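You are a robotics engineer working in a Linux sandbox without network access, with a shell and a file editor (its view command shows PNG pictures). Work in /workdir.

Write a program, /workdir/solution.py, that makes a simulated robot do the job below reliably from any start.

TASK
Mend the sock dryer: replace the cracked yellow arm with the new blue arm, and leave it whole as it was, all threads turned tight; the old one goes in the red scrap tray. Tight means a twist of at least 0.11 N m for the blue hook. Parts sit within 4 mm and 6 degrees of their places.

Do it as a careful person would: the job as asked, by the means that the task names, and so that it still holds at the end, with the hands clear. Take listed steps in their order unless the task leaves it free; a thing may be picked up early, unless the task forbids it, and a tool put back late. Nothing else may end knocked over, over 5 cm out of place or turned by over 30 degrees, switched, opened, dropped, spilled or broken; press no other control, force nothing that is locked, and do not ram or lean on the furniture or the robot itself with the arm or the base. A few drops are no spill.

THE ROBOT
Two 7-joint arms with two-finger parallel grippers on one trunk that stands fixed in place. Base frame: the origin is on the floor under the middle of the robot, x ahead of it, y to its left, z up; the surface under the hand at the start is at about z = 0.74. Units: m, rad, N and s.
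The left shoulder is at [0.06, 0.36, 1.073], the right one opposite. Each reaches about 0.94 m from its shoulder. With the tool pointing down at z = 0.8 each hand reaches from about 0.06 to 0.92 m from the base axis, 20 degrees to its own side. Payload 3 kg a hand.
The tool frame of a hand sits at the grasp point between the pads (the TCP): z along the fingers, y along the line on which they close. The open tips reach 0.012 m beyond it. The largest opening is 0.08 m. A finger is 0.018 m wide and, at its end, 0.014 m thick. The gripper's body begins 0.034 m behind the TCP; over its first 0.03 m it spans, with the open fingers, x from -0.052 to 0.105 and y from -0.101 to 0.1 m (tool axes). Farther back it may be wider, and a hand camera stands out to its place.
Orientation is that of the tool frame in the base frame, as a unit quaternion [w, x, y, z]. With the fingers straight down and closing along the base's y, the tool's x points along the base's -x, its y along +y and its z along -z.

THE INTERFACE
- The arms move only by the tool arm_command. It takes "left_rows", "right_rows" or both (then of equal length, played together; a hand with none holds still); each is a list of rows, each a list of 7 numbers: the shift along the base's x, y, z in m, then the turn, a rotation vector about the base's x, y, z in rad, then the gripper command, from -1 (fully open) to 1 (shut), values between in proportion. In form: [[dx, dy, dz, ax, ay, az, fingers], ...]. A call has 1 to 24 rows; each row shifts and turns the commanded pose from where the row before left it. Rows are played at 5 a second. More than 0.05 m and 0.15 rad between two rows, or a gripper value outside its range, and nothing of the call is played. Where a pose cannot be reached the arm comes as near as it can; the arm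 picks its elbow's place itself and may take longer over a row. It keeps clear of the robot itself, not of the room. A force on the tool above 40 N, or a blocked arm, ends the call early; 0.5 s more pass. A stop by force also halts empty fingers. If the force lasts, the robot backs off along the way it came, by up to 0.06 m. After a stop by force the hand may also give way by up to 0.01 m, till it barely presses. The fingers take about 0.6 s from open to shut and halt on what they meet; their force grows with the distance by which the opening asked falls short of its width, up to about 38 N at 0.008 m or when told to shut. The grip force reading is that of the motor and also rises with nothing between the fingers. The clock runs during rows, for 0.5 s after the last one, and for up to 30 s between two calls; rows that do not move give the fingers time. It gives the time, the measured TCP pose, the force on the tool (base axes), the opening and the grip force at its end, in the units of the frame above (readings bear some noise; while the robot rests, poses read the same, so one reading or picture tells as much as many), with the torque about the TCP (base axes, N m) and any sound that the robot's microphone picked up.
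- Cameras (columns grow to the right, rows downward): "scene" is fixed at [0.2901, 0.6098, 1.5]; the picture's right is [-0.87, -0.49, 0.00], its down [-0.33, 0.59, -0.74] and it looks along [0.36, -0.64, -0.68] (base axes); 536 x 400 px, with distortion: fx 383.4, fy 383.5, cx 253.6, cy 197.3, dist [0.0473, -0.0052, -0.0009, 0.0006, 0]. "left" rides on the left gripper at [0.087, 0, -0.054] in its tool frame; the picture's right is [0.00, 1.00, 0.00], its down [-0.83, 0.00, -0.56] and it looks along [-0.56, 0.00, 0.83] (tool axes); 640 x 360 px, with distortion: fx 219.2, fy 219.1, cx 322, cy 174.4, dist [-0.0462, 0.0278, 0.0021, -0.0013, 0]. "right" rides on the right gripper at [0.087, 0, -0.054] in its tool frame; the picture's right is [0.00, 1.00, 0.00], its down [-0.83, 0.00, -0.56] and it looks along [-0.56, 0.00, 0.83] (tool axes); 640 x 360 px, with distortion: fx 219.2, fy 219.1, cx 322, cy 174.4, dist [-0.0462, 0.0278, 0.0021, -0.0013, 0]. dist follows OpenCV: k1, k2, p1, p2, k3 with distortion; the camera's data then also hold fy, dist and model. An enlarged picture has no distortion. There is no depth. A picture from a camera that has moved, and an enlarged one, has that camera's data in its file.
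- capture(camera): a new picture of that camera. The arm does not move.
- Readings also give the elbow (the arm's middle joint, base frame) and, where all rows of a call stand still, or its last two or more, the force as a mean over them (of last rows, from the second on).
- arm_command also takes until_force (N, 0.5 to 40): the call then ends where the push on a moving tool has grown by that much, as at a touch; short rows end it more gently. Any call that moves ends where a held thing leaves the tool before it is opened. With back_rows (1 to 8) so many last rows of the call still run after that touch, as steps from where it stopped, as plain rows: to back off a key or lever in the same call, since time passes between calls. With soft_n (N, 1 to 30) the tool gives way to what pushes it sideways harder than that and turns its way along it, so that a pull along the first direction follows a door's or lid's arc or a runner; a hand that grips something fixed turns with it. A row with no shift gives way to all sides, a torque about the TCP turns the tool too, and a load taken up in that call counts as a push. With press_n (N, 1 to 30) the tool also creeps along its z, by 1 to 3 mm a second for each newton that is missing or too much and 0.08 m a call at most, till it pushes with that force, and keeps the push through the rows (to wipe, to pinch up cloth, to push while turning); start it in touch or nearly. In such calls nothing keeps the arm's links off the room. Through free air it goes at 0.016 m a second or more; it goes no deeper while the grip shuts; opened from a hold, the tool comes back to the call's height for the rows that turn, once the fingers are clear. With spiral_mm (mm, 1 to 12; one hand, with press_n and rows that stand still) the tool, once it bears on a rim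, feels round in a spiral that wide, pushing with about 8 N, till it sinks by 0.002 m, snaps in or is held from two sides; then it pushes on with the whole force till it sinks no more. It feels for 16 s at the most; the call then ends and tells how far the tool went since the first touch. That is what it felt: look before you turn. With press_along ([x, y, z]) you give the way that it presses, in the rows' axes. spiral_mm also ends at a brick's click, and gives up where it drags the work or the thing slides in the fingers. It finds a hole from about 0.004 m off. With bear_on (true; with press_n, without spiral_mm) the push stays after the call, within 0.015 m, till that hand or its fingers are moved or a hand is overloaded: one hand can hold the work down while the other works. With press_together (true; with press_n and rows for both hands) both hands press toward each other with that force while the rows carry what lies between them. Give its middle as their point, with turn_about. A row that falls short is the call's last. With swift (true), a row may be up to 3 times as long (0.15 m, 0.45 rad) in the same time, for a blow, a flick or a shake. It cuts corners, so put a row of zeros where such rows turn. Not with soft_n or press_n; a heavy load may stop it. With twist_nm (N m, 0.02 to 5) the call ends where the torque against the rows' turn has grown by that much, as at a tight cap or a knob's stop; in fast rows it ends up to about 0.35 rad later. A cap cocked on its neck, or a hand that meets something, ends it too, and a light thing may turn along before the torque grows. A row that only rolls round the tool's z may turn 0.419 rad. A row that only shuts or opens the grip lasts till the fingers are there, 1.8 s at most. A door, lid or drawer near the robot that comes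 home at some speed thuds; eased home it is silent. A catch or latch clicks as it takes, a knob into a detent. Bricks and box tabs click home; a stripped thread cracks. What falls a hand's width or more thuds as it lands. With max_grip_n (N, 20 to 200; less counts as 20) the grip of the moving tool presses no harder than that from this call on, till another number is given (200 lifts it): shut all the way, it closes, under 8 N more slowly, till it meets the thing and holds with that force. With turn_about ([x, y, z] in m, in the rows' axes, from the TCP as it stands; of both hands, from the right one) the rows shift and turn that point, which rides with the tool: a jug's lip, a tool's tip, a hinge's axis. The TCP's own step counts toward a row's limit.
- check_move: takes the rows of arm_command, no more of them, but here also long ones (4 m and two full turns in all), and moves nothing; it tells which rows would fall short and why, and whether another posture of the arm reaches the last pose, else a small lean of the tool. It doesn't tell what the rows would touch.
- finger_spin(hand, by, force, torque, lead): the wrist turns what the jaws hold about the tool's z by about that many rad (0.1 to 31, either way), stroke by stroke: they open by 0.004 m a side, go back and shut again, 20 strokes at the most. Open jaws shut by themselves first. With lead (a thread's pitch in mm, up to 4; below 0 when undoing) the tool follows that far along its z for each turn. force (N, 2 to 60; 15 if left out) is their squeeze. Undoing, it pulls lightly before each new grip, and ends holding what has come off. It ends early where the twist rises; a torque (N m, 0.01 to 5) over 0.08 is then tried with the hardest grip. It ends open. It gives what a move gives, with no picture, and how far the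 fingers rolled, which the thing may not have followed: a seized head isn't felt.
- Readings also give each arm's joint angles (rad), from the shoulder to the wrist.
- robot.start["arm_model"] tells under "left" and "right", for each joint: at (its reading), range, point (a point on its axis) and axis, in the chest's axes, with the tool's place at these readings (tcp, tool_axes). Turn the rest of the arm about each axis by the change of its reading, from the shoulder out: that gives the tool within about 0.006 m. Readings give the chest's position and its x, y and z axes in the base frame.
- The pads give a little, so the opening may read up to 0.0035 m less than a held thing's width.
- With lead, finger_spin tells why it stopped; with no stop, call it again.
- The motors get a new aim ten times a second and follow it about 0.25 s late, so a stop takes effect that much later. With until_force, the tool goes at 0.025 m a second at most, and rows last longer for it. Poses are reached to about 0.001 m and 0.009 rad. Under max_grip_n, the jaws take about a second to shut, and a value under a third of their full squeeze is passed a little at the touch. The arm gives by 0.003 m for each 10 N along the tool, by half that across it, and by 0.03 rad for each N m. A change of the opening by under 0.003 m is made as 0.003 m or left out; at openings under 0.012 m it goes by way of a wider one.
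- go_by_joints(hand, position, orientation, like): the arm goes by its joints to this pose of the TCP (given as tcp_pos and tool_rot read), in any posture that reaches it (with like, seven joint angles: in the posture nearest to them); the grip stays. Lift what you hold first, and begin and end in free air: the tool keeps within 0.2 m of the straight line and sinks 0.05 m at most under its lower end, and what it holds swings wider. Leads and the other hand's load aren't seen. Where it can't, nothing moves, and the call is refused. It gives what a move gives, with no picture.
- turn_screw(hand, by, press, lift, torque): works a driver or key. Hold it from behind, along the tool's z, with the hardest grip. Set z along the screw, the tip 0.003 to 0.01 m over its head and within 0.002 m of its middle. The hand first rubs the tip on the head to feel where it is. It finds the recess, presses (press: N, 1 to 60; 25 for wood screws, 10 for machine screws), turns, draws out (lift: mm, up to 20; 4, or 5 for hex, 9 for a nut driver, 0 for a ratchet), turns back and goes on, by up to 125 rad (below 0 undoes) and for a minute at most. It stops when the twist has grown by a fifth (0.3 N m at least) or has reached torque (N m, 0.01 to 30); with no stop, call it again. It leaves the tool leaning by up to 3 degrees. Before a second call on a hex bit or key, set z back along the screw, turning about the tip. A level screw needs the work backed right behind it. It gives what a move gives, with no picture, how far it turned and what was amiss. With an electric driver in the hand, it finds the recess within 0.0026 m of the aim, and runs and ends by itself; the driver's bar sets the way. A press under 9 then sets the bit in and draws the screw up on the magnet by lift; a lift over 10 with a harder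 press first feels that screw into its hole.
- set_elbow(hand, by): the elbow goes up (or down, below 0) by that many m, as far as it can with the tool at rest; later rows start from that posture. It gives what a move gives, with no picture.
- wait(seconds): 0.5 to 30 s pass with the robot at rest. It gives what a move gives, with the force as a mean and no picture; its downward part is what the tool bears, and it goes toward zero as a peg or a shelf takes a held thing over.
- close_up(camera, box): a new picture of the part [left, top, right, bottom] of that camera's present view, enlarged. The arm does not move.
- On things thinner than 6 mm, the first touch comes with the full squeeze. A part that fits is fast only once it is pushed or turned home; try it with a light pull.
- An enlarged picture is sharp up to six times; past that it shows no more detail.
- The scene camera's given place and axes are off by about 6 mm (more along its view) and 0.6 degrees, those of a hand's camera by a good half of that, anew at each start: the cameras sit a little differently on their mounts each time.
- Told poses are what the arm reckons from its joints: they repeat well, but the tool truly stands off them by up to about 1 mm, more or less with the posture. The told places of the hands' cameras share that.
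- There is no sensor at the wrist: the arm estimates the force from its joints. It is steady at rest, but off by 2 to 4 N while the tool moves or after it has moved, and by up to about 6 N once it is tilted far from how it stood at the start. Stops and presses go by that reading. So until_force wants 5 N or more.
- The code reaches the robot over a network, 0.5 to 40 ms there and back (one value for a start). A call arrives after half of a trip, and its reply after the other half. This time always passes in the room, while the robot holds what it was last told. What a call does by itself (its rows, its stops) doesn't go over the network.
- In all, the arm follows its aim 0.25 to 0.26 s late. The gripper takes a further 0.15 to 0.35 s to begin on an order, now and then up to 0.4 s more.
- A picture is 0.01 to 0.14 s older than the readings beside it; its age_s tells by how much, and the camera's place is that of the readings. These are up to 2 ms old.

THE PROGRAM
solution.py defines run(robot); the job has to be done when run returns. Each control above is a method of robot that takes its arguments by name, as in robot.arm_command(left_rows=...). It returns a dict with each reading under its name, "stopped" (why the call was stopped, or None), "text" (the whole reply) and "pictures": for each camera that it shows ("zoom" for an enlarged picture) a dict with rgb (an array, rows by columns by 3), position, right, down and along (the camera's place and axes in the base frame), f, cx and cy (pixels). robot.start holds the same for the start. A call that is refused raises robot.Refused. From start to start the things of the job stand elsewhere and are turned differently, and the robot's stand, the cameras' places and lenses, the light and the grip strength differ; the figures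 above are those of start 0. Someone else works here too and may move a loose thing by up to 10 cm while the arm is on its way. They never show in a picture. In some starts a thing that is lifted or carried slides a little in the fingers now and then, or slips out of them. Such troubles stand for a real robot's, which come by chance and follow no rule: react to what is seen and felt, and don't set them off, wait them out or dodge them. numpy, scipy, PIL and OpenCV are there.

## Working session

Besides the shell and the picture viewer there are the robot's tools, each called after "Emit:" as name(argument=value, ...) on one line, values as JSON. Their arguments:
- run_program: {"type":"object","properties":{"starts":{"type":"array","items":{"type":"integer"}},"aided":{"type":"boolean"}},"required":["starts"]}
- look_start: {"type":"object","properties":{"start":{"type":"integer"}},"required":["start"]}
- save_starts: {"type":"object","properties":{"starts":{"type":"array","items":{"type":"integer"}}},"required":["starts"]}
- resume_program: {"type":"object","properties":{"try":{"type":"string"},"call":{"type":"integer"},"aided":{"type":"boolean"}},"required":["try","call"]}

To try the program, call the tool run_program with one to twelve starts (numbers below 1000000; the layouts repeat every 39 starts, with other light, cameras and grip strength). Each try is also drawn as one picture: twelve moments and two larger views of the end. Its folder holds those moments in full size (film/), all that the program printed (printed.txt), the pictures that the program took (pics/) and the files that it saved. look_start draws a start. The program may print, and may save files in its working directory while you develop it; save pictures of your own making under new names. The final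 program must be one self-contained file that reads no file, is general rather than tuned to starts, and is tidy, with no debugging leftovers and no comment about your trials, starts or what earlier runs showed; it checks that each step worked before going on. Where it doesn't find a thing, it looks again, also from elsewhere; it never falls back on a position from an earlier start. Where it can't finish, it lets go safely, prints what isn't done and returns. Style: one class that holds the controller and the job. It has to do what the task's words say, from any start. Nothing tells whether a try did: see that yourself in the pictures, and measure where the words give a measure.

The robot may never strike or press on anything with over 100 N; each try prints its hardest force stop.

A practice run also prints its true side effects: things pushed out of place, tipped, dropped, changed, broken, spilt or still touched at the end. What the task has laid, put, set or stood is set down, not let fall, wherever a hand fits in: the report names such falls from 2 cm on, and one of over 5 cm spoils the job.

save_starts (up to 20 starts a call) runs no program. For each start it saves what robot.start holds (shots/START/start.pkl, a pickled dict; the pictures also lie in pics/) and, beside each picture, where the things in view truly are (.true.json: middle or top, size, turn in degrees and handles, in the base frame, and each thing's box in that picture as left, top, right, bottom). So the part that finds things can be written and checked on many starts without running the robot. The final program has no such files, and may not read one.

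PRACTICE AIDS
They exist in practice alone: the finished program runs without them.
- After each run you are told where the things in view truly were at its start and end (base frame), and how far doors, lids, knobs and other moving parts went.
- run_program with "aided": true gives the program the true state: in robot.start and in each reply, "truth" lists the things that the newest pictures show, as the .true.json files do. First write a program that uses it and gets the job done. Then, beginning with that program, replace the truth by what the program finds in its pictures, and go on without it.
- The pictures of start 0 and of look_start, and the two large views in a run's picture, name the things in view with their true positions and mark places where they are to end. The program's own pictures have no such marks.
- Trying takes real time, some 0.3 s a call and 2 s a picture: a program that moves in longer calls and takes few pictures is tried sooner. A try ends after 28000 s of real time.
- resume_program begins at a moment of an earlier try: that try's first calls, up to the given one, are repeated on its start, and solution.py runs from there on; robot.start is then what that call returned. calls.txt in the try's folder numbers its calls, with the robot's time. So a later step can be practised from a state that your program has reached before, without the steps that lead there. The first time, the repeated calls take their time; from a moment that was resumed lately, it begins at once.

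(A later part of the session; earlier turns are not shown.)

```bash
cd /workdir && sed -n 420,850p src/main.py
```

```text
                                               seen.shape[::-1], cv2.CV_32FC1)
            rgb = cv2.remap(rgb, *maps, cv2.INTER_LINEAR, borderMode=cv2.BORDER_REPLICATE)
            seen = cv2.remap(seen, *maps, cv2.INTER_NEAREST)
        seen[max(0, int(picture["cy"] + 0.76 * f)):] = 0
        seen = cv2.erode(seen, np.ones((9, 9), np.uint8), borderValue=0)
        rgb = cv2.GaussianBlur(rgb.astype(np.float32), (0, 0), 0.7) * np.float32(self.gain[hand])
        return {"hand": hand, "rgb": rgb, "seen": seen, "f": f, "centre": np.array([picture["cx"], picture["cy"]]),
                "tool": self.told_camera(picture) @ inv(self.told_mount[hand]),
                "opening": self.opening(hand), "masks": {}}

    def look(self, hand, points=None):
        """Take a picture with a hand's camera; given points, an enlarged one that holds them."""
        if points is None:
            return self.view(hand, self.robot.capture(camera=hand)["pictures"][hand])
        wide = self.robot.start["pictures"][hand]
        size = np.array(wide["rgb"].shape[1::-1])
        lens = {"f": wide["f"], "centre": np.array([wide["cx"], wide["cy"]])}
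        pixels = np.clip(self.pixels(lens, apply(inv(self.tool(hand) @ self.mount[hand]), points)), 0, size)
        low, high = pixels.min(0), pixels.max(0)
        span = size * np.clip(((high - low + 30) / size).max(), 0.2, 0.9)
        corner = np.clip((low + high - span) / 2, 0, size - span)
        reply = self.robot.close_up(camera=hand, box=[int(v) for v in (*corner, *(corner + span))])
        return self.view(hand, reply["pictures"]["zoom"])

    def camera(self, view):
        return view["tool"] @ self.mount[view["hand"]]

    @staticmethod
    def pixels(view, points):
        """Picture coordinates of points given in the camera's frame."""
        return points[..., :2] / np.maximum(points[..., 2:], 0.01) * view["f"] + view["centre"]

    @staticmethod
    def mask(view, colour):
        """How much each pixel looks like the named colour, from 0 to 1."""
        if colour not in view["masks"]:
            logs = np.log(cv2.GaussianBlur(view["rgb"], (0, 0), 0.8) + 6)
            red, blue = logs[..., 0] - logs[..., 1], logs[..., 2] - logs[..., 1]
            dark = np.percentile(logs[::4, ::4, 1], 75) - logs[..., 1]
            tests = {"blue": [(blue - red, 0.2, 0.55)],
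                     "yellow": [(blue, -0.38, -0.52), (red, 0.35, 0.25)],
                     "red": [(red, 0.55, 0.8)],
                     "brown": [(red, 0.08, 0.16), (red, 0.8, 0.6), (dark, 0.3, 0.55)],
                     "grey": [(blue - red, -0.32, -0.18), (blue - red, 0.4, 0.2), (dark, 1.1, 0.8)],
                     "black": [(dark, 0.6, 1.1), (abs(blue - red), 0.6, 0.4)],
                     "table": [(np.hypot(red - 0.12, blue + 0.26), 0.08, 0.05), (dark, 1.0, 0.8)]}[colour]
            view["masks"][colour] = np.float32(np.prod(
                [np.clip((value - no) / (yes - no), 0, 1) for value, no, yes in tests], axis=0))
        return view["masks"][colour]

    def shadow(self, view, pieces):
        """The pixels covered by convex pieces given in the camera's frame."""
        image = np.zeros_like(view["seen"])
        for piece in pieces:
            if piece[:, 2].max() > 0.012:
                corners = np.clip(self.pixels(view, piece), -4000, 4000) * 8
                cv2.fillConvexPoly(image, cv2.convexHull(corners.round().astype(np.int32)), 1, shift=3)
        return image

    @staticmethod
    def fingers(opening, margin=0.0012):
        """The two pads and the two finger stems in the tool's frame."""
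        pads, stems = [], []
        for side in (1, -1):
            def across(near, far):
                return side * (opening / 2 + near), side * (opening / 2 + far)
            pads.append(box((-0.0092 - margin, 0.0088 + margin), across(0.0001, 0.0093 + 5 * margin),
                            (-0.0052 - margin, 0.0095 + margin)))
            stems.append(np.vstack([box((-0.0105, 0.0105), across(0.008, 0.018), (-0.012, -0.004)),
                                    box((-0.014, 0.014), across(0.014, 0.04), (-0.06, -0.034))]))
        return pads, stems

    def in_the_way(self, view, pieces=()):
        """The fingers and the given pieces of the room, in the camera's frame."""
        to_camera = inv(self.mount[view["hand"]])
        pads, stems = self.fingers(view["opening"])
        return ([apply(to_camera, piece) for piece in pads + stems]
                + [apply(to_camera @ inv(view["tool"]), piece) for piece in pieces])

    # ------------------------------------------------------------------ fitting models

    def outline(self, view, pose, pieces, hiders):
        """Points on a model's visible outline (in its own frame) and the outward directions there."""
        placed = [apply(pose, piece) for piece in pieces]
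        points, normals = [np.zeros((0, 3))], [np.zeros((0, 2))]
        for piece, corners in zip(pieces, placed):
            if corners[:, 2].min() < 0.012:
                continue
            flat = self.pixels(view, corners)
            a = cv2.convexHull(np.float32(flat), returnPoints=False).ravel()
            b = np.roll(a, -1)
            sides = flat[b] - flat[a]
            lengths = norm(sides, axis=1)
            ends = np.r_[0, np.cumsum(lengths)]
            along = np.arange(2.5, ends[-1], 5)
            i = np.searchsorted(ends, along) - 1
            t = (along - ends[i]) / lengths[i]
            t = t * corners[a[i], 2] / (t * corners[a[i], 2] + (1 - t) * corners[b[i], 2])
            points.append(piece[a[i]] + t[:, None] * (piece[b[i]] - piece[a[i]]))
            normals.append(sides[i, ::-1] * (1, -1) / lengths[i, None])
        points, normals = np.vstack(points), np.vstack(normals)
        flat = self.pixels(view, apply(pose, points))
        clear = view["seen"] & ~self.shadow(view, hiders)
        free = clear & ~self.shadow(view, placed)
        keep = (self.sample(clear, flat - 2 * normals) > 0) & (self.sample(free, flat + 3 * normals) > 0)
        return points[keep], normals[keep]

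    @staticmethod
    def sample(image, pixels):
        """The image's values at the nearest pixels; 0 outside it."""
        column, row = np.moveaxis(pixels.round().astype(int), -1, 0)
        rows, columns = image.shape
        inside = (column >= 0) & (column < columns) & (row >= 0) & (row < rows)
        return image[row.clip(0, rows - 1), column.clip(0, columns - 1)] * inside

    def edges(self, view, colour, pixels, normals, reach):
        """Along each normal: how far off the colour ends, and whether it does within reach."""
        half = int(np.ceil(reach.max())) + 6
        steps = np.arange(-half, half + 1)
        grid = [np.float32(pixels[:, k:k + 1] + normals[:, k:k + 1] * steps) for k in (0, 1)]
        member, rgb = (cv2.remap(image, *grid, cv2.INTER_LINEAR, borderMode=cv2.BORDER_REPLICATE)
                       for image in (self.mask(view, colour), view["rgb"]))
        drop = cv2.filter2D(member, -1, np.float32([[1, 1, 1, 0, 0, 0, -1, -1, -1]]) / 3,
                            borderType=cv2.BORDER_REPLICATE)
        slope = norm(np.gradient(rgb, axis=1), axis=2)
        off = np.abs(steps) / reach[:, None]
        score = np.maximum(drop, 0) * np.sqrt(slope) * (1 - off ** 2 / 2) * (off <= 1)
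        row = np.arange(len(pixels))
        best = score.argmax(1).clip(3, 2 * half - 3)
        found = (drop[row, best] > 0.35) & (score[row, best] > 0)
        best += slope[row[:, None], best[:, None] + (-1, 0, 1)].argmax(1) - 1
        a, b, c = (slope[row, best + k] for k in (-1, 0, 1))
        return steps[best] + np.clip((a - c) / (2 * np.minimum(a - 2 * b + c, -1e-3)), -1, 1), found

    def fit(self, models, poses, doubt, reach=0.008):
        """Find the parameters that lay the models' outlines on the edges in their pictures.

        models: (view, pieces, colour, hiders) each; poses(parameters): each model's pose in its
        camera's frame; doubt: how far from zero each parameter may plausibly be.
        Returns the parameters and, for each model, the share of its outline that was matched.
        """
        doubt = np.array(doubt, float)
        x = np.zeros(len(doubt))
        for reach in np.r_[np.geomspace(reach, 0.0012, 5), 0.0012]:
            matches = []
            for (view, pieces, colour, hiders), pose in zip(models, poses(x * doubt)):
                points, normals = self.outline(view, pose, pieces, hiders)
                placed = apply(pose, points)
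                flat, scale = self.pixels(view, placed), view["f"] / placed[:, 2]
                offset, found = np.zeros(0), np.zeros(0, bool)
                if len(points):
                    offset, found = self.edges(view, colour, flat, normals, np.maximum(reach * scale, 2.5))
                matches.append((points[found], normals[found], (flat + normals * offset[:, None])[found],
                                scale[found], len(points)))

            def misfit(x):
                return np.concatenate([((self.pixels(model[0], apply(pose, match[0])) - match[2]) * match[1]).sum(1)
                                       for model, pose, match in zip(models, poses(x * doubt), matches)])

            scale = np.concatenate([match[3] for match in matches])
            noise = np.hypot(0.35, 0.0001 * scale)
            errors = misfit(x)
            slopes = np.stack([(misfit(x + 1e-3 * unit) - errors) / 1e-3 for unit in np.eye(len(x))], 1)
            step = np.zeros(len(x))
            for round_ in range(8):
                width = np.maximum(0.5 * reach * scale * 0.7 ** round_, 1.5 * noise)
                weight = 0.2 / (noise * (1 + ((errors + slopes @ step) / width) ** 2)) ** 2
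                step = -np.linalg.solve(slopes.T @ (slopes * weight[:, None]) + np.eye(len(x)),
                                        slopes.T @ (weight * errors) + x)
            x = x + step
        hits = np.split(np.abs(misfit(x)) < 3.5 * noise, np.cumsum([len(match[0]) for match in matches])[:-1])
        return x * doubt, np.array([hit.sum() / max(match[4], 15) for hit, match in zip(hits, matches)])

    def refine(self, views, pieces, colour, pose, doubt, axes=None, hiders=(), reach=0.008):
        """Fit one model's pose; doubt is its shift and turn along the given axes."""
        axes = pose if axes is None else axes

        def moved(x):
            return axes @ frame(x[:3], x[3:]) @ inv(axes) @ pose

        to_cameras = [inv(self.camera(view)) for view in views]
        x, shares = self.fit([(view, pieces, colour, self.in_the_way(view, hiders)) for view in views],
                             lambda x: [to_camera @ moved(x) for to_camera in to_cameras], doubt, reach)
        return moved(x), shares.mean()

    def from_above(self, view, image, height, corner, cells, cell):
        """An image redrawn as a map of the level plane at the given height."""
        xs, ys = np.meshgrid(corner[0] + cell * np.arange(cells), corner[1] + cell * np.arange(cells))
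        points = apply(inv(self.camera(view)), np.dstack([xs, ys, np.full(xs.shape, height)]))
        flat = np.float32(self.pixels(view, points))
        return cv2.remap(np.float32(image), flat[..., 0], flat[..., 1], cv2.INTER_LINEAR) * (points[..., 2] > 0.02)

    def match(self, view, image, pieces, poses, middle, radius):
        """Slide each level pose of a model over the table; (score, pose) for each, the best first."""
        cell = 0.002 if radius < 0.3 else 0.003
        eye = self.camera(view)[:3, 3]
        centre = middle_of(pieces)
        half = int(norm(np.vstack(pieces) - centre, axis=1).max() * 1.5 / cell) + 8
        cells = 2 * (half + int(radius / cell)) + 1
        corner = middle[:2] - cell * (cells // 2)
        maps, found = {}, []
        for pose in poses:
            pose = frame(np.r_[middle[:2] - apply(pose, centre)[:2], 0]) @ pose
            height = round(apply(pose, centre)[2], 3)
            if height not in maps:
                maps[height] = np.float32(self.from_above(view, image, height, corner, cells, cell))
            shape = np.zeros((2 * half + 1,) * 2, np.uint8)
            for piece in pieces:
                rays = apply(pose, piece) - eye
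                flat = (eye[:2] + rays[:, :2] * (height - eye[2]) / rays[:, 2:] - middle[:2]) / cell + half
                cv2.fillConvexPoly(shape, cv2.convexHull((flat * 8).round().astype(np.int32)), 1, shift=3)
            rim = cv2.dilate(shape, np.ones((11, 11), np.uint8)) - cv2.dilate(shape, np.ones((3, 3), np.uint8))
            template = np.float32(shape / max(shape.sum(), 1) - rim / max(rim.sum(), 1))
            _, score, _, at = cv2.minMaxLoc(cv2.matchTemplate(maps[height], template, cv2.TM_CCORR))
            found.append((score, frame(np.r_[cell * (np.array(at) + half - cells // 2), 0]) @ pose))
        return sorted(found, key=lambda item: -item[0])

    # ------------------------------------------------------------------ what stands where

    def slot(self, number=0, sag=0.0):
        """Pose of the arm in one of the six slots, in the dryer's frame."""
        return (frame(turn=(0, 0, number * np.pi / 3)) @ frame((0.03, 0, 0), (0, sag, 0))
                @ frame((self.SLOT_START - 0.03, 0, 0)))

    def sound_arms(self, pieces, sag=ARM_SAG):
        """These pieces of each of the five sound arms, in the dryer's frame."""
        return [apply(self.slot(number, sag), piece) for number in range(1, 6) for piece in pieces]

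    def solids(self, hand, but=()):
        """Convex pieces of all that is known to stand on the table, save the things named."""
        pieces = [apply(self.dryer[hand], piece)
                  for piece in [self.HUB, self.STUD] + self.sound_arms([self.BAR] + self.PEGS)]
        if self.rack is not None:
            pieces += [apply(self.rack, piece) for piece in self.RACK]
        for name, pose in self.pose.items():
            if name not in but:
                pieces += [apply(pose, piece) for piece in self.THINGS[name][1] + self.THINGS[name][2]]
        return pieces

    def lookalikes(self, hand, name):
        """Pieces near which a thing's outline cannot be told from the rest."""
        colour = self.THINGS[name][0]
        own = {"blue": self.sound_arms([self.BAR]), "grey": [self.HUB - (0, 0, 0.004)] + self.sound_arms(self.PEGS)}
        pieces = [apply(self.dryer[hand], piece) for piece in own.get(colour, [])]
        for other, pose in self.everything().items():
            if other != name and (self.THINGS[other][0] == colour or self.holder(other)):
                pieces += [apply(pose, piece) for piece in self.THINGS[other][1]]
        return pieces

    @staticmethod
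    def is_match(name, share):
        """Whether enough of a thing's outline was matched; yellow stands out least from the table."""
        return share > (0.45 if name == "old arm" else 0.55)

    def spot(self, view, name, rests, middle, radius, pieces=None):
        """Search a picture for a thing in any of the given resting poses; (pose, share matched)."""
        colour = self.THINGS[name][0]
        pieces = pieces or self.THINGS[name][1]
        others = self.lookalikes(view["hand"], name)
        taken = cv2.dilate(self.shadow(view, self.in_the_way(view, others)), np.ones((5, 5), np.uint8))
        image = self.mask(view, colour) * (view["seen"] & ~taken)
        period = {"lid": 0.1, "tray": np.pi}.get(name, 2 * np.pi)
        poses = [frame((0, 0, self.table), (0, 0, yaw)) @ rest
                 for rest in rests for yaw in np.arange(0, period, np.pi / 24)]
        centre = middle_of(pieces)
        found = self.match(view, image, pieces, poses, middle, radius)
        if found[0][0] < 0.15:
            return None, 0.0
        found = self.match(view, image, pieces, poses, apply(found[0][1], centre), 0.04)
        fits = [self.refine([view], pieces, colour, pose, (0.01, 0.01, 0.001, 0.01, 0.01, 0.15),
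                            frame(apply(pose, centre)), others) for _, pose in found[:3]]
        return max(fits, key=lambda item: item[1])

    def find_dryer(self, view):
        """The dryer's pose from its star of arms, or None."""
        spokes = [apply(self.slot(number), box((0.03, 0.157), (-0.005, 0.005), (-0.01, 0))) for number in range(6)]
        eye = self.camera(view)
        ahead = eye[:3, 3] + eye[:3, 2] * (self.table - eye[2, 3]) / eye[2, 2]
        poses = [frame((0, 0, self.table + self.HUB_HEIGHT), (0, 0, yaw)) for yaw in np.radians(range(0, 60, 4))]
        blue, yellow = self.mask(view, "blue") * view["seen"], self.mask(view, "yellow") * view["seen"]
        score, pose = self.match(view, np.maximum(blue, yellow), spokes, poses, ahead, 0.55)[0]
        if score < 0.25:
            return None
        pose = self.match(view, np.maximum(blue, yellow), spokes, poses, pose[:3, 3], 0.03)[0][1]
        odd = [(yellow - blue)[self.shadow(view, [apply(inv(eye) @ pose, spoke)]) > 0] for spoke in spokes]
        odd = [values.mean() if values.size else -1 for values in odd]
        return pose @ frame(turn=(0, 0, np.argmax(odd) * np.pi / 3)) if max(odd) > 0.15 else None

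    def find_spare(self, view):
        """The pose of the new arm on its rack, or None; the rack's block marks the tenon's end."""
        pose, share = self.spot(view, "new arm", [frame((0, 0, self.RACK_HEIGHT))],
                                self.dryer[view["hand"]][:3, 3], 0.6, [self.BAR])
        if share < 0.5:
            return None
        poses = [pose, pose @ frame((0.157, 0, 0), (0, 0, np.pi))]
        brown = [self.mask(view, "brown")[self.shadow(view, [apply(inv(self.camera(view)) @ pose, self.RACK[0])]) > 0]
                 for pose in poses]
        brown = [values.mean() if values.size else 0 for values in brown]
        return poses[np.argmax(brown)] if max(brown) > 0.35 and np.ptp(brown) > 0.15 else None

    def note_parts(self, dryer):
        self.pose.update({"old arm": dryer @ self.slot(0, self.ARM_SAG), "lid": dryer,
                          "hook": raised(dryer, self.LID_HEIGHT)})

    def note(self, view):
        """Add what a wide picture shows to the rough layout."""
        if not self.dryer:
            pose = self.find_dryer(view)
            if pose is None:
                return
            self.dryer = dict.fromkeys(self.SIDE, pose)
            self.map_corner = pose[:2, 3] - self.CELL * (self.CELLS // 2)
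            self.note_parts(pose)
        if self.rack is None:
            self.rack = self.find_spare(view)
            if self.rack is not None:
                self.pose["new arm"] = self.rack
        if "tray" not in self.pose:
            pose, share = self.spot(view, "tray", [np.eye(4)], self.dryer[view["hand"]][:3, 3], 0.6)
            if share > 0.5:
                self.pose["tray"] = pose

    def survey(self):
        """Find dryer, new arm and tray, looking from further places for as long as one is missing."""
        for hand in ("right", "left"):
            self.note(self.view(hand, self.robot.start["pictures"][hand]))
        for ahead, aside in ((0.5, 0.1), (0.5, 0.3), (0.62, 0.2), (0.35, 0.2)):
            for hand in self.SIDE:
                if self.rack is not None and "tray" in self.pose:
                    return
                self.work_with(hand)
                self.travel(hand, self.pointing_down((ahead, self.SIDE[hand] * aside, self.table + 0.38), 0))
                self.note(self.look(hand))
        if self.rack is None or "tray" not in self.pose:
            raise RuntimeError("dryer, new arm and tray were not all found")

    def viewpoint(self, hand, place, height, back=0.1, swing=0.0):
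        """A tool pose, height above the table, from which the camera looks at the place."""
        yaw = self.azimuth(hand, place) + swing
        toward = np.array([np.cos(yaw), np.sin(yaw), 0])
        at = np.r_[place[:2], self.table + height] - back * toward
        away = at - self.shoulder[hand]
        away[2] = 0
        at -= away * max(0.0, 1 - (self.REACH - 0.02) / norm(away))
        return self.pointing_down(at, yaw)

    def calibrate(self, hand):
        """Measure how the hand's camera really sits, from its fingers and three views of the dryer."""
        self.work_with(hand)
        for height in (0.25, 0.3, 0.22):
            hub = self.dryer[hand][:3, 3]
            wide, close, mounts = [], [], []
            for swing, back, width in ((-0.8, 0.11, 0.08), (0.0, -0.03, 0.055), (0.8, 0.11, 0.035)):
                self.travel(hand, self.viewpoint(hand, hub, height, back, swing * self.SIDE[hand]))
                self.set_opening(hand, width)
                picture = self.robot.capture(camera=hand)["pictures"][hand]
                mounts.append(inv(self.tool(hand)) @ self.told_camera(picture))
                wide.append(picture)
                span = box((-0.012, 0.012), (-width / 2 - 0.016, width / 2 + 0.016), (-0.008, 0.012))
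                close.append(self.look(hand, apply(self.tool(hand), span)))
            self.told_mount[hand] = frame(np.mean(mounts, axis=0)[:3, 3],
                                          Rotation.from_matrix(np.array(mounts)[:, :3, :3]).mean().as_matrix())
            wide = [dict(self.view(hand, picture), opening=view["opening"]) for picture, view in zip(wide, close)]
            if self.solve_mount(hand, wide, close):
                self.note_parts(self.dryer[hand])
                for view in wide + [self.view(hand, self.robot.start["pictures"][hand])]:
                    self.note_table(view)
                return
        raise RuntimeError(f"the {hand} camera could not be calibrated")

    def solve_mount(self, hand, wide, close):
        to_camera = inv(self.told_mount[hand])
        shifts = np.mgrid[-9:10:1.5, -9:10:1.5, -15:16:3].reshape(3, -1).T / 1000
        score = 0
        for view in close:
            pads, stems = self.fingers(view["opening"], 0)
            points, normals = self.outline(view, to_camera, pads, [apply(to_camera, stem) for stem in stems])
            flat = self.pixels(view, apply(to_camera, points) + shifts[:, None])
            black, step = self.mask(view, "black"), 0.012 * view["f"] * normals
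            score += (self.sample(black, flat - step) - self.sample(black, flat + step)).mean(1)
        mount = self.mount[hand] = self.told_mount[hand] @ frame(-shifts[np.argmax(score)])
        bars = self.sound_arms([self.BAR])
        middle = [apply(self.dryer[hand], lathe([(0.045, -0.04), (0.045, 0.01), (0.03, 0.105)], 16))]
        dryer, _ = self.refine(wide, bars, "blue", self.dryer[hand], (0.02, 0.02, 0.003, 1e-4, 1e-4, 0.06),
                               hiders=middle, reach=0.015)
        models = [(view, self.fingers(view["opening"], 0)[0], "black",
                   [apply(inv(mount), stem) for stem in self.fingers(view["opening"])[1]]) for view in close]
        models += [(view, bars, "blue", self.in_the_way(view, middle)) for view in wide]

        def solution(x):
            return mount @ frame(x[:3], x[3:6]), dryer @ frame(x[6:9], (0, 0, x[9]))

        def poses(x):
            camera, star = solution(x)
            return [inv(camera)] * len(close) + [inv(view["tool"] @ camera) @ star for view in wide]

        x, shares = self.fit(models, poses, [0.003] * 3 + [0.008] * 3 + [0.005] * 3 + [0.02], 0.004)
        if shares.min() < 0.5:
            return False
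        self.mount[hand], self.dryer[hand] = solution(x)
        self.table = self.dryer[hand][2, 3] - self.HUB_HEIGHT
        return True

    def measure_dryer(self, hand):
        """The dryer's pose as seen from where the hand now is; the arm's own errors then cancel."""
        dryer = self.dryer[hand]
        view = self.look(hand, apply(dryer, lathe([(0.075, 0)], 8)))
        hiders = [apply(dryer, self.STUD)] + [
            apply(pose, piece) for name, pose in self.everything().items() for piece in self.pieces(name)]
        pose, share = self.refine([view], self.sound_arms([self.BAR]), "blue", dryer,
                                  (0.002, 0.002, 1e-5, 1e-5, 1e-5, 0.005), hiders=hiders, reach=0.003)
        return pose if share > 0.5 else dryer

    def pieces(self, name):
        return self.THINGS[name][1] + self.THINGS[name][2]

    def everything(self):
        """The poses of all loose things, those in the hands included."""
        return dict(self.pose, **{name: self.tool(hand) @ in_hand for hand, (name, in_hand) in self.held.items()})

    def centred(self, name, pose):
        """Level axes in the middle of a thing that has this pose."""
        return frame(apply(pose, middle_of(self.THINGS[name][1])))

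    def examine(self, hand, name, pose, doubt, axes=None, reach=0.008):
        """Refine a thing's pose in an enlarged picture; (pose, share of its outline matched).

        If it fits badly, it is tried with only the nearest edges, and then free to lean.
        """
        colour, pieces, _ = self.THINGS[name]
        view, others = self.look(hand, apply(pose, np.vstack(pieces))), self.lookalikes(hand, name)
```

```bash
cd /workdir && sed -n 850,1300p src/main.py
```

```text
        view, others = self.look(hand, apply(pose, np.vstack(pieces))), self.lookalikes(hand, name)
        axes = self.centred(name, pose) if axes is None else axes
        best, share = self.refine([view], pieces, colour, pose, doubt, axes, others, reach)
        leaning = np.maximum(doubt, (0, 0, 0, 0.05, 0.05, 0))
        for doubt, reach, bias in ((doubt, 0.0015, 0.02), (leaning, 0.004, 0.12)):
            if share < 0.7:
                other, better = self.refine([view], pieces, colour, pose, doubt, axes, others, reach)
                if better > share + bias and norm(apply(other - pose, middle_of(pieces))) < 0.004:
                    best, share = other, better
        return best, share

    def glance(self, hand, name, pose):
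        """Look for a thing that rests as at this pose, there or not far off; (pose, share matched)."""
        colour, pieces, _ = self.THINGS[name]
        view, axes = self.look(hand), self.centred(name, pose)
        there, share = self.refine([view], pieces, colour, pose, (0.008, 0.008, 0.001, 0.01, 0.01, 0.03), axes,
                                   self.lookalikes(hand, name), 0.014)
        rest = frame((0, 0, pose[2, 3] - self.table), pose[:3, :3])
        elsewhere, better = self.spot(view, name, [rest], axes[:3, 3], 0.15)
        bias = 0.02 if name == "hook" else 0.25
        return (elsewhere, better) if better > share + bias else (there, share)

    def carve(self, views, name, middle):
        """Clouds of points round the middle that the views agree to be of a thing's colour, the largest first."""
        hand, step = views[0]["hand"], 0.004
        cells = np.mgrid[-70:71, -70:71, :50].transpose(1, 2, 3, 0)
        points = step * cells + np.r_[middle[:2], self.table + step / 2]
        votes, possible = 0, True
        for view in views:
            hidden, alike = (cv2.dilate(self.shadow(view, self.in_the_way(view, pieces)), np.ones((3, 3), np.uint8))
                             for pieces in (self.solids(hand, [name]), self.lookalikes(hand, name)))
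            coloured = self.mask(view, self.THINGS[name][0]) > 0.3
            flat = self.pixels(view, apply(inv(self.camera(view)), points))
            votes += self.sample(view["seen"] & ~alike & coloured, flat)
            possible &= self.sample(view["seen"] & ~hidden & ~coloured, flat) == 0
        solid = possible & (votes >= 2)
        labels = ndimage.label(ndimage.binary_dilation(solid, iterations=3))[0] * solid
        sizes = np.bincount(labels[solid], minlength=1)
        return [points[labels == label] for label in np.argsort(-sizes)[:4] if sizes[label] > 25]

    def drape(self, name, cloud):
        """A few poses, however turned, in which a thing's model covers a cloud of points."""
        chance = np.random.default_rng(0)
        model, cloud = (chance.permutation(points)[:300] for points in (filling(self.THINGS[name][1]), cloud))
        in_model, in_cloud = cKDTree(model), cKDTree(cloud)
        turns = Rotation.from_quat(chance.normal(size=(4000, 4))).as_matrix()
        origins = cloud.mean(0) - turns @ model.mean(0) + chance.normal(size=(4000, 3)) * 0.2 * cloud.std(0)
        gaps = in_model.query((cloud[:60] - origins[:, None]) @ turns)[0].mean(1)
        found = []
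        for trial in np.argsort(gaps)[:50]:
            pose = frame(origins[trial], turns[trial])
            for _ in range(20):
                gaps, near = in_model.query(apply(inv(pose), cloud))
                overhangs, far = in_cloud.query(apply(pose, model))
                close = overhangs < 0.012
                a, b = np.vstack([model[near], model[close]]), np.vstack([cloud, cloud[far[close]]])
                turn = Rotation.align_vectors(b - b.mean(0), a - a.mean(0))[0].as_matrix()
                pose = frame(b.mean(0), turn) @ frame(-a.mean(0))
            found.append((gaps.mean() + 0.5 * np.minimum(overhangs, 0.012).mean(), pose))
        poses = []
        for _, pose in sorted(found, key=lambda item: item[0]):
            if name == "lid":
                pose = pose @ frame(turn=(0, 0, -heading(pose)))
            if all(norm(rotvec(pose @ inv(other))) > 0.3 for other in poses):
                poses.append(pose)
        return poses[:6]

    def upper_side(self, views, pose):
        """The lid's pose, turned over if need be: its outline is alike both ways, the place of its dark hole is not."""
        def light(pose):
            mouth = apply(pose, (0, 0, self.LID_HEIGHT if pose[2, 2] > 0 else 0))
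            return sum(self.sample(view["rgb"].max(2), self.pixels(view, apply(inv(self.camera(view)), mouth)))
                       for view in views)

        return min(pose, pose @ frame((0, 0, 0.005), (np.pi, 0, 0)), key=light)

    def recognise(self, views, name, middle):
        """The pose of a thing that may lie in any way, from several views; (pose, share matched)."""
        colour, pieces, _ = self.THINGS[name]
        others, corners = self.lookalikes(views[0]["hand"], name), np.vstack(self.pieces(name))
        rolls = {"lid": (0, np.pi), "hook": (0, 1.74, -1.74)}.get(name, (np.pi / 2, -np.pi / 2))
        rests = [raised(rest, -apply(rest, corners)[:, 2].min())
                 for rest in (frame(turn=(roll, 0, 0)) for roll in rolls)]
        guesses = [(self.spot(view, name, [raised(rest, level)], middle, radius)[0], 0.02, 0.05) for view in views
                   for rest in rests for level, radius in ((0, 0.3), (0, 0.08), (self.HUB_HEIGHT, 0.08))]
        guesses += [(pose, 0.15, 0) for cloud in self.carve(views, name, middle) for pose in self.drape(name, cloud)]
        found = [(0.0, None, 0.0)]
        for pose, lean, favour in guesses:
            if pose is not None:
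                pose, share = self.refine(views, pieces, colour, pose, (0.005, 0.005, 0.005, lean, lean, 0.15),
                                          self.centred(name, pose), others)
                if name == "lid":
                    pose = self.upper_side(views, pose)
                height = apply(pose, corners)[:, 2].min() - self.table
                if height > -0.008:
                    found.append((share + favour - 0.1 * (height > 0.008), pose, share))
        return max(found, key=lambda item: item[0])[1:]

    def hunt(self, hand, name, middle):
        """Take three views of a place and search them for a fallen thing; (pose, share matched)."""
        self.work_with(hand)
        if hand not in self.held:
            self.set_opening(hand, 0.08)
        views = []
        for swing, back in ((-0.9, 0.13), (0.0, -0.02), (0.9, 0.13)):
            self.travel(hand, self.viewpoint(hand, middle, 0.27, back, swing))
            views.append(self.look(hand))
        return self.recognise(views, name, middle)

    def sightings(self, hand, name):
        """Ever wider searches for a thing, each of which gives (pose, share matched)."""
        last = self.pose[name]
        middle, hub = self.centred(name, last)[:3, 3], self.dryer[hand][:3, 3]
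        if name not in self.lost or self.on_stud(hand, last):
            for height, back, swing in ((0.25, 0.05, 0), (0.3, 0.1, 0.7), (0.3, 0.1, -0.7)):
                self.work_with(hand)
                self.travel(hand, self.viewpoint(hand, middle, height, back, swing))
                yield self.glance(hand, name, last)
        yield self.hunt(hand, name, middle)
        if name == "lid" and norm(middle[:2] - hub[:2]) < 0.02:
            yield self.glance(hand, name, self.dryer[hand])
        for shift in ((-0.1, 0), (-0.1, -0.3), (-0.1, 0.3), (0.1, -0.15), (0.1, 0.15)):
            place = frame(hub + np.r_[shift, 0])
            yield self.hunt(self.nearest_hand(place), name, place[:3, 3])

    def grounded(self, hand, name, pose):
        """The pose, put right down on the table or the tray's floor if it is nearly there."""
        corners = apply(pose, np.vstack(self.pieces(name)))
        floor = self.sample(self.relief(hand, [name]), self.cells(corners))
        gap = (corners[:, 2] - np.where(floor < self.table + 0.008, floor, self.table)).min()
        return raised(pose, -gap) if abs(gap) < 0.0045 else pose

    def locate(self, hand, name):
        """Find a thing anew, starting where it was last known to be."""
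        for pose, share in self.sightings(hand, name):
            if self.is_match(name, share):
                if name == "lid":
                    pose = pose @ frame(turn=(0, 0, heading(self.pose[name]) - heading(pose)))
                self.pose[name] = self.grounded(hand, name, pose)
                self.lost.discard(name)
                return
        raise LookupError(f"the {name} was not found")

    def nearest_hand(self, *poses):
        return min(self.SIDE, key=lambda hand: max(self.stretch(hand, pose) for pose in poses))

    # ------------------------------------------------------------------ room on the table

    def cells(self, points):
        """Map coordinates of points."""
        return (points[..., :2] - self.map_corner) / self.CELL

    def relief(self, hand, but=(), doubt=0.0):
        """A map of the heights of all on the table, save the things named; loose ones may be off by the doubt."""
        tops = np.full(self.bare.shape, self.table, np.float32)
        pieces = self.solids(hand, but)
        if doubt:
            spread = lathe([(doubt, 0)], 12)[:, None]
            pieces += [(apply(pose, np.vstack(self.pieces(name))) + spread).reshape(-1, 3)
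                       for name, pose in self.pose.items() if self.is_aside(hand, name)]
        for piece in sorted(pieces, key=lambda piece: piece[:, 2].max()):
            corners = cv2.convexHull(self.cells(piece).round().astype(np.int32))
            cv2.fillConvexPoly(tops, corners, float(piece[:, 2].max()))
        return tops

    def gripper(self, opening):
        """Points that fill the gripper and its fingers, in the tool's frame."""
        finger = np.vstack([lattice((-0.009, 0.009), (0, 0.014), (-0.01, 0.011), step=0.007),
                            lattice((-0.012, 0.012), (0.008, 0.03), (-0.03, -0.015))]) + (0, opening / 2, 0)
        return np.vstack([self.BODY, finger, finger * (1, -1, 1)])

    def fits(self, tool, opening, relief):
        """Whether the gripper is clear of the table and all on it at this pose."""
        points = apply(tool, self.gripper(opening))
        return (points[:, 2] > self.sample(relief, self.cells(points)) - 0.0005).all()

    def note_table(self, view):
        """Add what a wide picture shows to the map of bare table; returns the cells that it shows not to be bare."""
        held = [apply(pose, piece) for name, pose in self.everything().items() if self.holder(name)
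                for piece in self.pieces(name)]
        hidden = cv2.dilate(self.shadow(view, self.in_the_way(view, held)), np.ones((15, 15), np.uint8))
        bare, seen = (self.from_above(view, image, self.table, self.map_corner, self.CELLS, self.CELL) > 0.5
                      for image in (self.mask(view, "table"), view["seen"] & ~hidden))
        bare = cv2.medianBlur(np.uint8(bare), 3) > 0
        self.bare += np.where(bare, 3, -1) * seen
        return seen & ~bare

    def clearance(self, free):
        """How far the free cells of a map extend round each cell."""
        return cv2.distanceTransform(np.pad(np.uint8(free), 1), cv2.DIST_L2, 5)[1:-1, 1:-1] * self.CELL

    def free_place(self, hand, user):
        """Level axes on the table where this hand can put its thing down and the user can get at it."""
        name, in_hand = self.held[hand]
        rest = self.rest(name, in_hand)
        size = norm(apply(rest, np.vstack(self.pieces(name)))[:, :2], axis=1).max()
        places = self.map_corner + self.CELL * np.dstack(np.mgrid[:self.CELLS, :self.CELLS][::-1])
        hub = self.dryer[hand][:3, 3]
        way = norm(places - hub[:2], axis=2)
        stretches = np.array([norm(places - self.shoulder[either][:2], axis=2) for either in (hand, user)])
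        handy = (stretches.min(0) > 0.35) & (stretches.max(0) < self.REACH - 0.04)
        for back, swing in ((0.3, 0.0), (0.2, 0.6), (0.2, -0.6)):
            relief = self.relief(hand)
            room = self.clearance(self.bare > 0)
            gap = self.clearance((relief < self.table + 0.002) & (way > self.STAR_RADIUS))
            score = (np.minimum(room, size + 0.06) + 0.5 * np.minimum(gap, size + 0.07)
                     - 0.3 * way - np.maximum(stretches.max(0) - self.REACH + 0.08, 0))
            usable = handy & (room > max(0.8 * size, 0.055)) & (gap > max(size, 0.06))
            for place in places[usable][np.argsort(-score[usable])][:1500:15]:
                choices = [frame(np.r_[place, self.table], (0, 0, yaw)) for yaw in np.arange(12) * np.pi / 6]
                choice = self.best_place(hand, name, in_hand, choices, cv2.dilate(relief, np.ones((7, 7))))
                if choice is not None:
                    return choice
            self.travel(hand, self.viewpoint(hand, hub, 0.33, back, swing))
            self.note_table(self.look(hand))
        raise RuntimeError("there is no free place on the table")

    def rest(self, name, in_hand):
        """The pose, about the middle of its place, in which a thing that is held like this is set down."""
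        pieces = self.pieces(name)
        if abs(in_hand[2, 1]) > 0.65 and name != "lid":
            lying = frame(turn=(-np.sign(in_hand[2, 1]) * np.pi / 2, 0, 0))
            corners = apply(lying, np.vstack(pieces))
            return frame(np.r_[-middle_of([corners])[:2], -corners[:, 2].min()]) @ lying
        if name.endswith("arm"):
            return frame((0.02, 0.045, 0), (0, -0.41, 0)) @ frame((-0.079, 0, 0.07))
        return np.eye(4) if in_hand[2, 2] < 0 else frame((0, 0, self.LID_HEIGHT), (np.pi, 0, 0))

    def best_place(self, hand, name, in_hand, places, relief):
        """Of these places, the one where the hand can set the thing down with its wrist least turned; or None."""
        tool = self.rest(name, in_hand) @ inv(in_hand)
        width = self.width[hand] if hand in self.held else 0.012
        for place in sorted(places, key=lambda place: abs(self.roll(hand, place @ tool))):
            if self.fits(raised(place @ tool, 0.008), width + 0.014, relief) and self.can_reach(hand, place @ tool):
                return place
        return None

    def tray_place(self, hand, in_hand):
        """Level axes on the tray's floor where the hand can put the old arm down, or None."""
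        floor = raised(self.pose["tray"], self.TRAY_FLOOR)
        places = [frame(floor[:3, 3], (0, 0, heading(floor) + turn)) for turn in (0, np.pi)]
        return self.best_place(hand, "old arm", in_hand, places, self.relief(hand, ["old arm"]))

    # ------------------------------------------------------------------ grips

    def top_grips(self, name):
        """Grips from above on an upright part: (the tool's pose in the part's frame, width), the best first."""
        if name == "hook":
            return [(frame((x, 0, 0.075), (0, 0, turn)) @ self.DOWN, 0.008)
                    for x in (-0.011, 0.011) for turn in (0, np.pi)]
        if name == "lid":
            return [(frame((0, 0, 0.0195), (0, 0, turn)) @ self.DOWN, 0.032) for turn in np.arange(16) * np.pi / 8]
        return [(frame((x, 0, -0.007), (0, 0, np.pi)) @ self.DOWN, 0.01)
                for x in ((0.077, 0.114) if name == "new arm" else (0.114, 0.077))]

    def other_grips(self, name):
        """Grips for a part that has fallen: leaning ones, and those across its flat side; the best first.

        A lid that lies upside down is as wide as the jaws, so it is taken across a chord.
        """
        if name == "lid":
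            chords = [frame(turn=(0, 0, turn)) @ frame((x, 0, 0.001), (0, lean, 0))
                      for lean in (-0.5, 0.5) for x in (0.023, -0.023) for turn in np.arange(16) * np.pi / 8]
            return [(withdrawn(tool @ frame(turn=(0, lean, 0)), 0.003), width) for lean in (-0.3, 0.3, -0.6)
                    for tool, width in self.top_grips(name)] + [(tool, 0.074) for tool in chords]
        if name == "hook":
            sites = [((0, 0.009), 0, 0.03), ((0, 0.0593), 0, 0.05), ((0, 0.0593), np.pi / 4, 0.05)]
            sites += [((0.021 * np.cos(a), 0.0593 + 0.021 * np.sin(a)), a, 0.008) for a in np.arange(5) * np.pi / 4]
        else:
            sites = [((0.0795, -0.055), 0, 0.009), ((0.144, -0.055), 0, 0.009), ((0.006, -0.027), 0, 0.012),
                     ((0.045, -0.006), np.pi / 2, 0.012), ((0.11, -0.006), np.pi / 2, 0.012)]
        grips = []
        for lean in (0, -0.3, 0.3, -0.6):
            for back in (0.0, 0.004, 0.007):
                for (x, z), slant, width in sites:
                    for across in (1, -1):
                        for along in (1, -1):
                            closing, way = along * np.array([np.cos(slant), 0, np.sin(slant)]), np.array([0, across, 0])
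                            tool = frame((x, 0, z), np.c_[np.cross(closing, way), closing, way])
                            grips.append((withdrawn(tool @ frame(turn=(0, lean, 0)), back), width))
        return grips

    def second_grips(self, name, tool, width):
        """The grips from above that leave room for another hand, which holds the part with this grip."""
        first = cKDTree(apply(tool, self.gripper(width + 0.014)))
        return [grip for grip in self.top_grips(name)
                if first.query(apply(grip[0], self.gripper(grip[1] + self.PLAY)))[0].min() > 0.01]

    def choose_grip(self, name, aim=lambda hand, in_hand: in_hand):
        """A hand and a grip for a part as it lies, or None if neither hand can get at it.

        aim(hand, in_hand) is None if that hand cannot bring the part to its destination when it holds it like
        that. Failing a grip with which it can, one is chosen that allows a hand-over, and failing that any.
        """
        pose = self.pose[name]
        choices = []
        for hand in self.SIDE:
            relief = self.relief(hand, [name])
            for order, grips in enumerate((self.top_grips(name), self.other_grips(name))):
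                for number, (offset, width) in enumerate(grips):
                    tool, rank = pose @ offset, number if order or name.endswith("arm") else 0
                    if tilt(tool @ self.DOWN) < 0.9 and all(
                            self.fits(withdrawn(tool, by), min(width + self.PLAY, 0.08), relief) for by in (0, 0.055)):
                        cost = self.stretch(hand, tool) + 0.03 * abs(self.roll(hand, tool))
                        choices.append(((order, rank // (1 + 31 * order), cost), hand, (offset, width)))
        choices.sort(key=lambda choice: choice[0])
        takers = [hand for hand in self.SIDE
                  if any(aim(hand, inv(offset)) is not None for offset, _ in self.top_grips(name))]
        tests = (lambda hand, grip: aim(hand, inv(grip[0])) is not None,
                 lambda hand, grip: self.other(hand) in takers and self.meeting(hand, name, *grip, aim),
                 lambda hand, grip: self.meeting(hand, name, *grip, aim),
                 lambda hand, grip: True)
        for test in tests:
            for _, hand, grip in choices:
                if self.can_reach(hand, pose @ grip[0], withdrawn(pose @ grip[0], 0.055)) and test(hand, grip):
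                    return hand, grip
        return None

    # ------------------------------------------------------------------ handling parts

    def pick_up(self, hand, name, grip):
        """Close the hand on a thing, after a last look at it from close by."""
        offset, width = grip
        pose = self.everything()[name]
        self.set_opening(hand, width + self.PLAY)
        self.travel(hand, withdrawn(pose @ offset, 0.055))
        if name == "lid" and self.on_stud(hand, pose):
            pose = frame(self.dryer[hand][:3, 3], pose[:3, :3])
        else:
            turn = 1e-4 if name == "lid" else 0.08
            seen, share = self.examine(hand, name, pose, (0.004, 0.004, 0.0007, 0.005, 0.005, turn))
            if self.is_match(name, share) and norm(apply(seen - pose, middle_of(self.pieces(name)))) < 0.015:
                pose = seen
            elif not (name.endswith("arm") and 0.2 < share < 0.55):    # from close by, an arm's sides mirror the table
                raise RuntimeError(f"the {name} is not where it was")
        self.settle(hand, withdrawn(pose @ offset, 0.03))
        if self.feel(hand, pose @ offset) > 0.004 or not self.close_on(hand, name, pose, grip):
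            self.move(hand, withdrawn(self.tool(hand), 0.055), 0.02)
            raise RuntimeError(f"the fingers missed the {name}")

    def close_on(self, hand, name, pose, grip):
        """Shut the fingers, which centre the thing between them; False if they do not hold it."""
        offset, width = grip
        self.set_opening(hand, width + 0.005)
        self.set_opening(hand, 0)
        if abs(self.opening(hand) - (width - 0.001)) > 0.004:
            self.set_opening(hand, width + self.PLAY)
            return False
        miss = inv(self.tool(hand)) @ pose @ offset
        self.held[hand] = (name, frame(miss[:3, 3] * (1, 0, 1), rotvec(miss) * (0, 1, 0)) @ inv(offset))
        self.width[hand] = self.opening(hand)
        self.pose.pop(name, None)
        return True

    def draw_out(self, hand, height):
        """Lift the held thing straight off whatever it sits in or lies on."""
        if self.feel(hand, raised(self.tool(hand), height), 15) > 0.005:
            name = self.held[hand][0]
            self.let_go(hand)
            raise RuntimeError(f"the {name} does not come free")

    def measure_grip(self, hand):
        """See how the held thing sits between the fingers, in which it may have slid."""
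        name, in_hand = self.held[hand]
        tool = self.tool(hand)
        for slack in (1, 3):
            doubt = (0.003 * slack, 0.0005, 0.004 * slack, 0.005, 0.05 * slack, 0.005)
            pose, share = self.examine(hand, name, tool @ in_hand, doubt, tool, 0.008 * slack)
            if self.is_match(name, share):
                self.held[hand] = (name, inv(tool) @ pose)
                return

    def holding(self, hand, pose):
        """The tool pose that puts the held thing at this pose."""
        return pose @ inv(self.held[hand][1])

    def let_go(self, hand):
        """Open the hand and take it back along its fingers."""
        self.check_grip(hand)
        self.forget(hand)
        self.set_opening(hand, self.width[hand] + 0.016)
        self.move(hand, withdrawn(self.tool(hand), 0.05), 0.02)

    def hover(self, hand, place):
        """Bring the held thing over the place where it is to be set down."""
        self.carry(hand, self.holding(hand, raised(place @ self.rest(*self.held[hand]), 0.06)))
        self.measure_grip(hand)

    def put_down(self, hand, place):
        """Lower the held thing until it bears at this place, and leave it there."""
        name, in_hand = self.held[hand]
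        rest = self.rest(name, in_hand)
        self.carry(hand, self.holding(hand, raised(place @ rest, 0.035)))
        if not 0.001 < self.feel(hand, self.holding(hand, raised(place @ rest, -0.008)), 5) < 0.022:
            raise RuntimeError(f"the {name} does not bear where it should")
        if name.endswith("arm") and tilt(rest) < 1:
            self.tip_over(hand, place)
            self.pose[name] = (place @ frame((0, 0.055, 0.005), (np.pi / 2, 0, 0))
                               @ frame((0, -rest[1, 3], 0)) @ rest)
        else:
            self.let_go(hand)

    def tip_over(self, hand, place):
        """Let an arm that stands on its tenon and inner peg down onto its side, leaning on a finger."""
        self.forget(hand)
        self.set_opening(hand, 0.028)
        x, y, radius = (inv(place) @ self.tool(hand))[:3, 3]
        yaw = heading(inv(place) @ self.tool(hand) @ self.DOWN)
        path = [place @ frame((x, y + 0.009 - (radius + 0.008) * np.sin(angle), max(radius * np.cos(angle), 0.015)),
                              (0, -0.41 * max(0.0, 1 - angle / 0.8), 0)) @ frame(turn=(0, 0, yaw)) @ self.DOWN
                for angle in np.radians(np.arange(4, 91, 4))]
        self.follow(hand, path + [path[-1] @ frame((0, 0.001 * k, 0)) for k in range(1, 4)], until_force=12)
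        self.move(hand, self.above(hand, self.tool(hand), 0.1), 0.015)

    def put_aside(self, hand, user):
        """Put the held thing on a free part of the table, within the user's reach."""
        for _ in range(4):
            place = self.free_place(hand, user)
            self.hover(hand, place)
            column, row = self.cells(place[:3, 3]).round().astype(int)
            patch = np.s_[row - 6:row + 7, column - 6:column + 7]
            if self.note_table(self.look(hand))[patch].mean() < 0.1:
                return self.put_down(hand, place)
            self.bare[patch] = -3
        raise RuntimeError(f"there is no place to put the {self.held[hand][0]}")

    def meeting(self, giver, name, first, width, aim):
        """For a part held with this grip: a pose in the air and a grip for the other hand to take it with; or None."""
        taker, relief = self.other(giver), self.relief(giver)
        at = (min(self.dryer[giver][0, 3] - 0.14, 0.58), 0, self.table + 0.26)
        for grip in sorted(self.second_grips(name, first, width), key=lambda grip: aim(taker, inv(grip[0])) is None):
            a, b = first[:3, 2], grip[0][:3, 2]
            upright = Rotation.align_vectors([(0, 0, -1), (0, self.SIDE[taker], 0)], [a + b, a - b])[0].as_matrix()
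            for yaw, lean in sorted(lattice((-0.9, 0.9), (-0.3, 0.3), step=0.3), key=norm):
                pose = frame(at, (0, 0, yaw)) @ frame(turn=(lean, 0, 0)) @ frame(turn=upright) @ frame(-grip[0][:3, 3])
                tools = {giver: pose @ first, taker: pose @ grip[0]}
                if all(self.fits(tool, 0.08, relief) and self.can_reach(hand, tool, withdrawn(tool, 0.12))
                       for hand, tool in tools.items()):
                    return pose, grip
        return None

    def hand_over(self, giver, aim):
        """Pass a part that is held by its side to the other hand, which takes it by its top; False if it cannot."""
        taker, name = self.other(giver), self.held[giver][0]
        self.measure_grip(giver)
        meeting = self.meeting(giver, name, inv(self.held[giver][1]), self.width[giver], aim)
        if meeting is None:
            return False
        pose, grip = meeting
        self.travel(giver, self.holding(giver, pose))
        self.measure_grip(giver)
```

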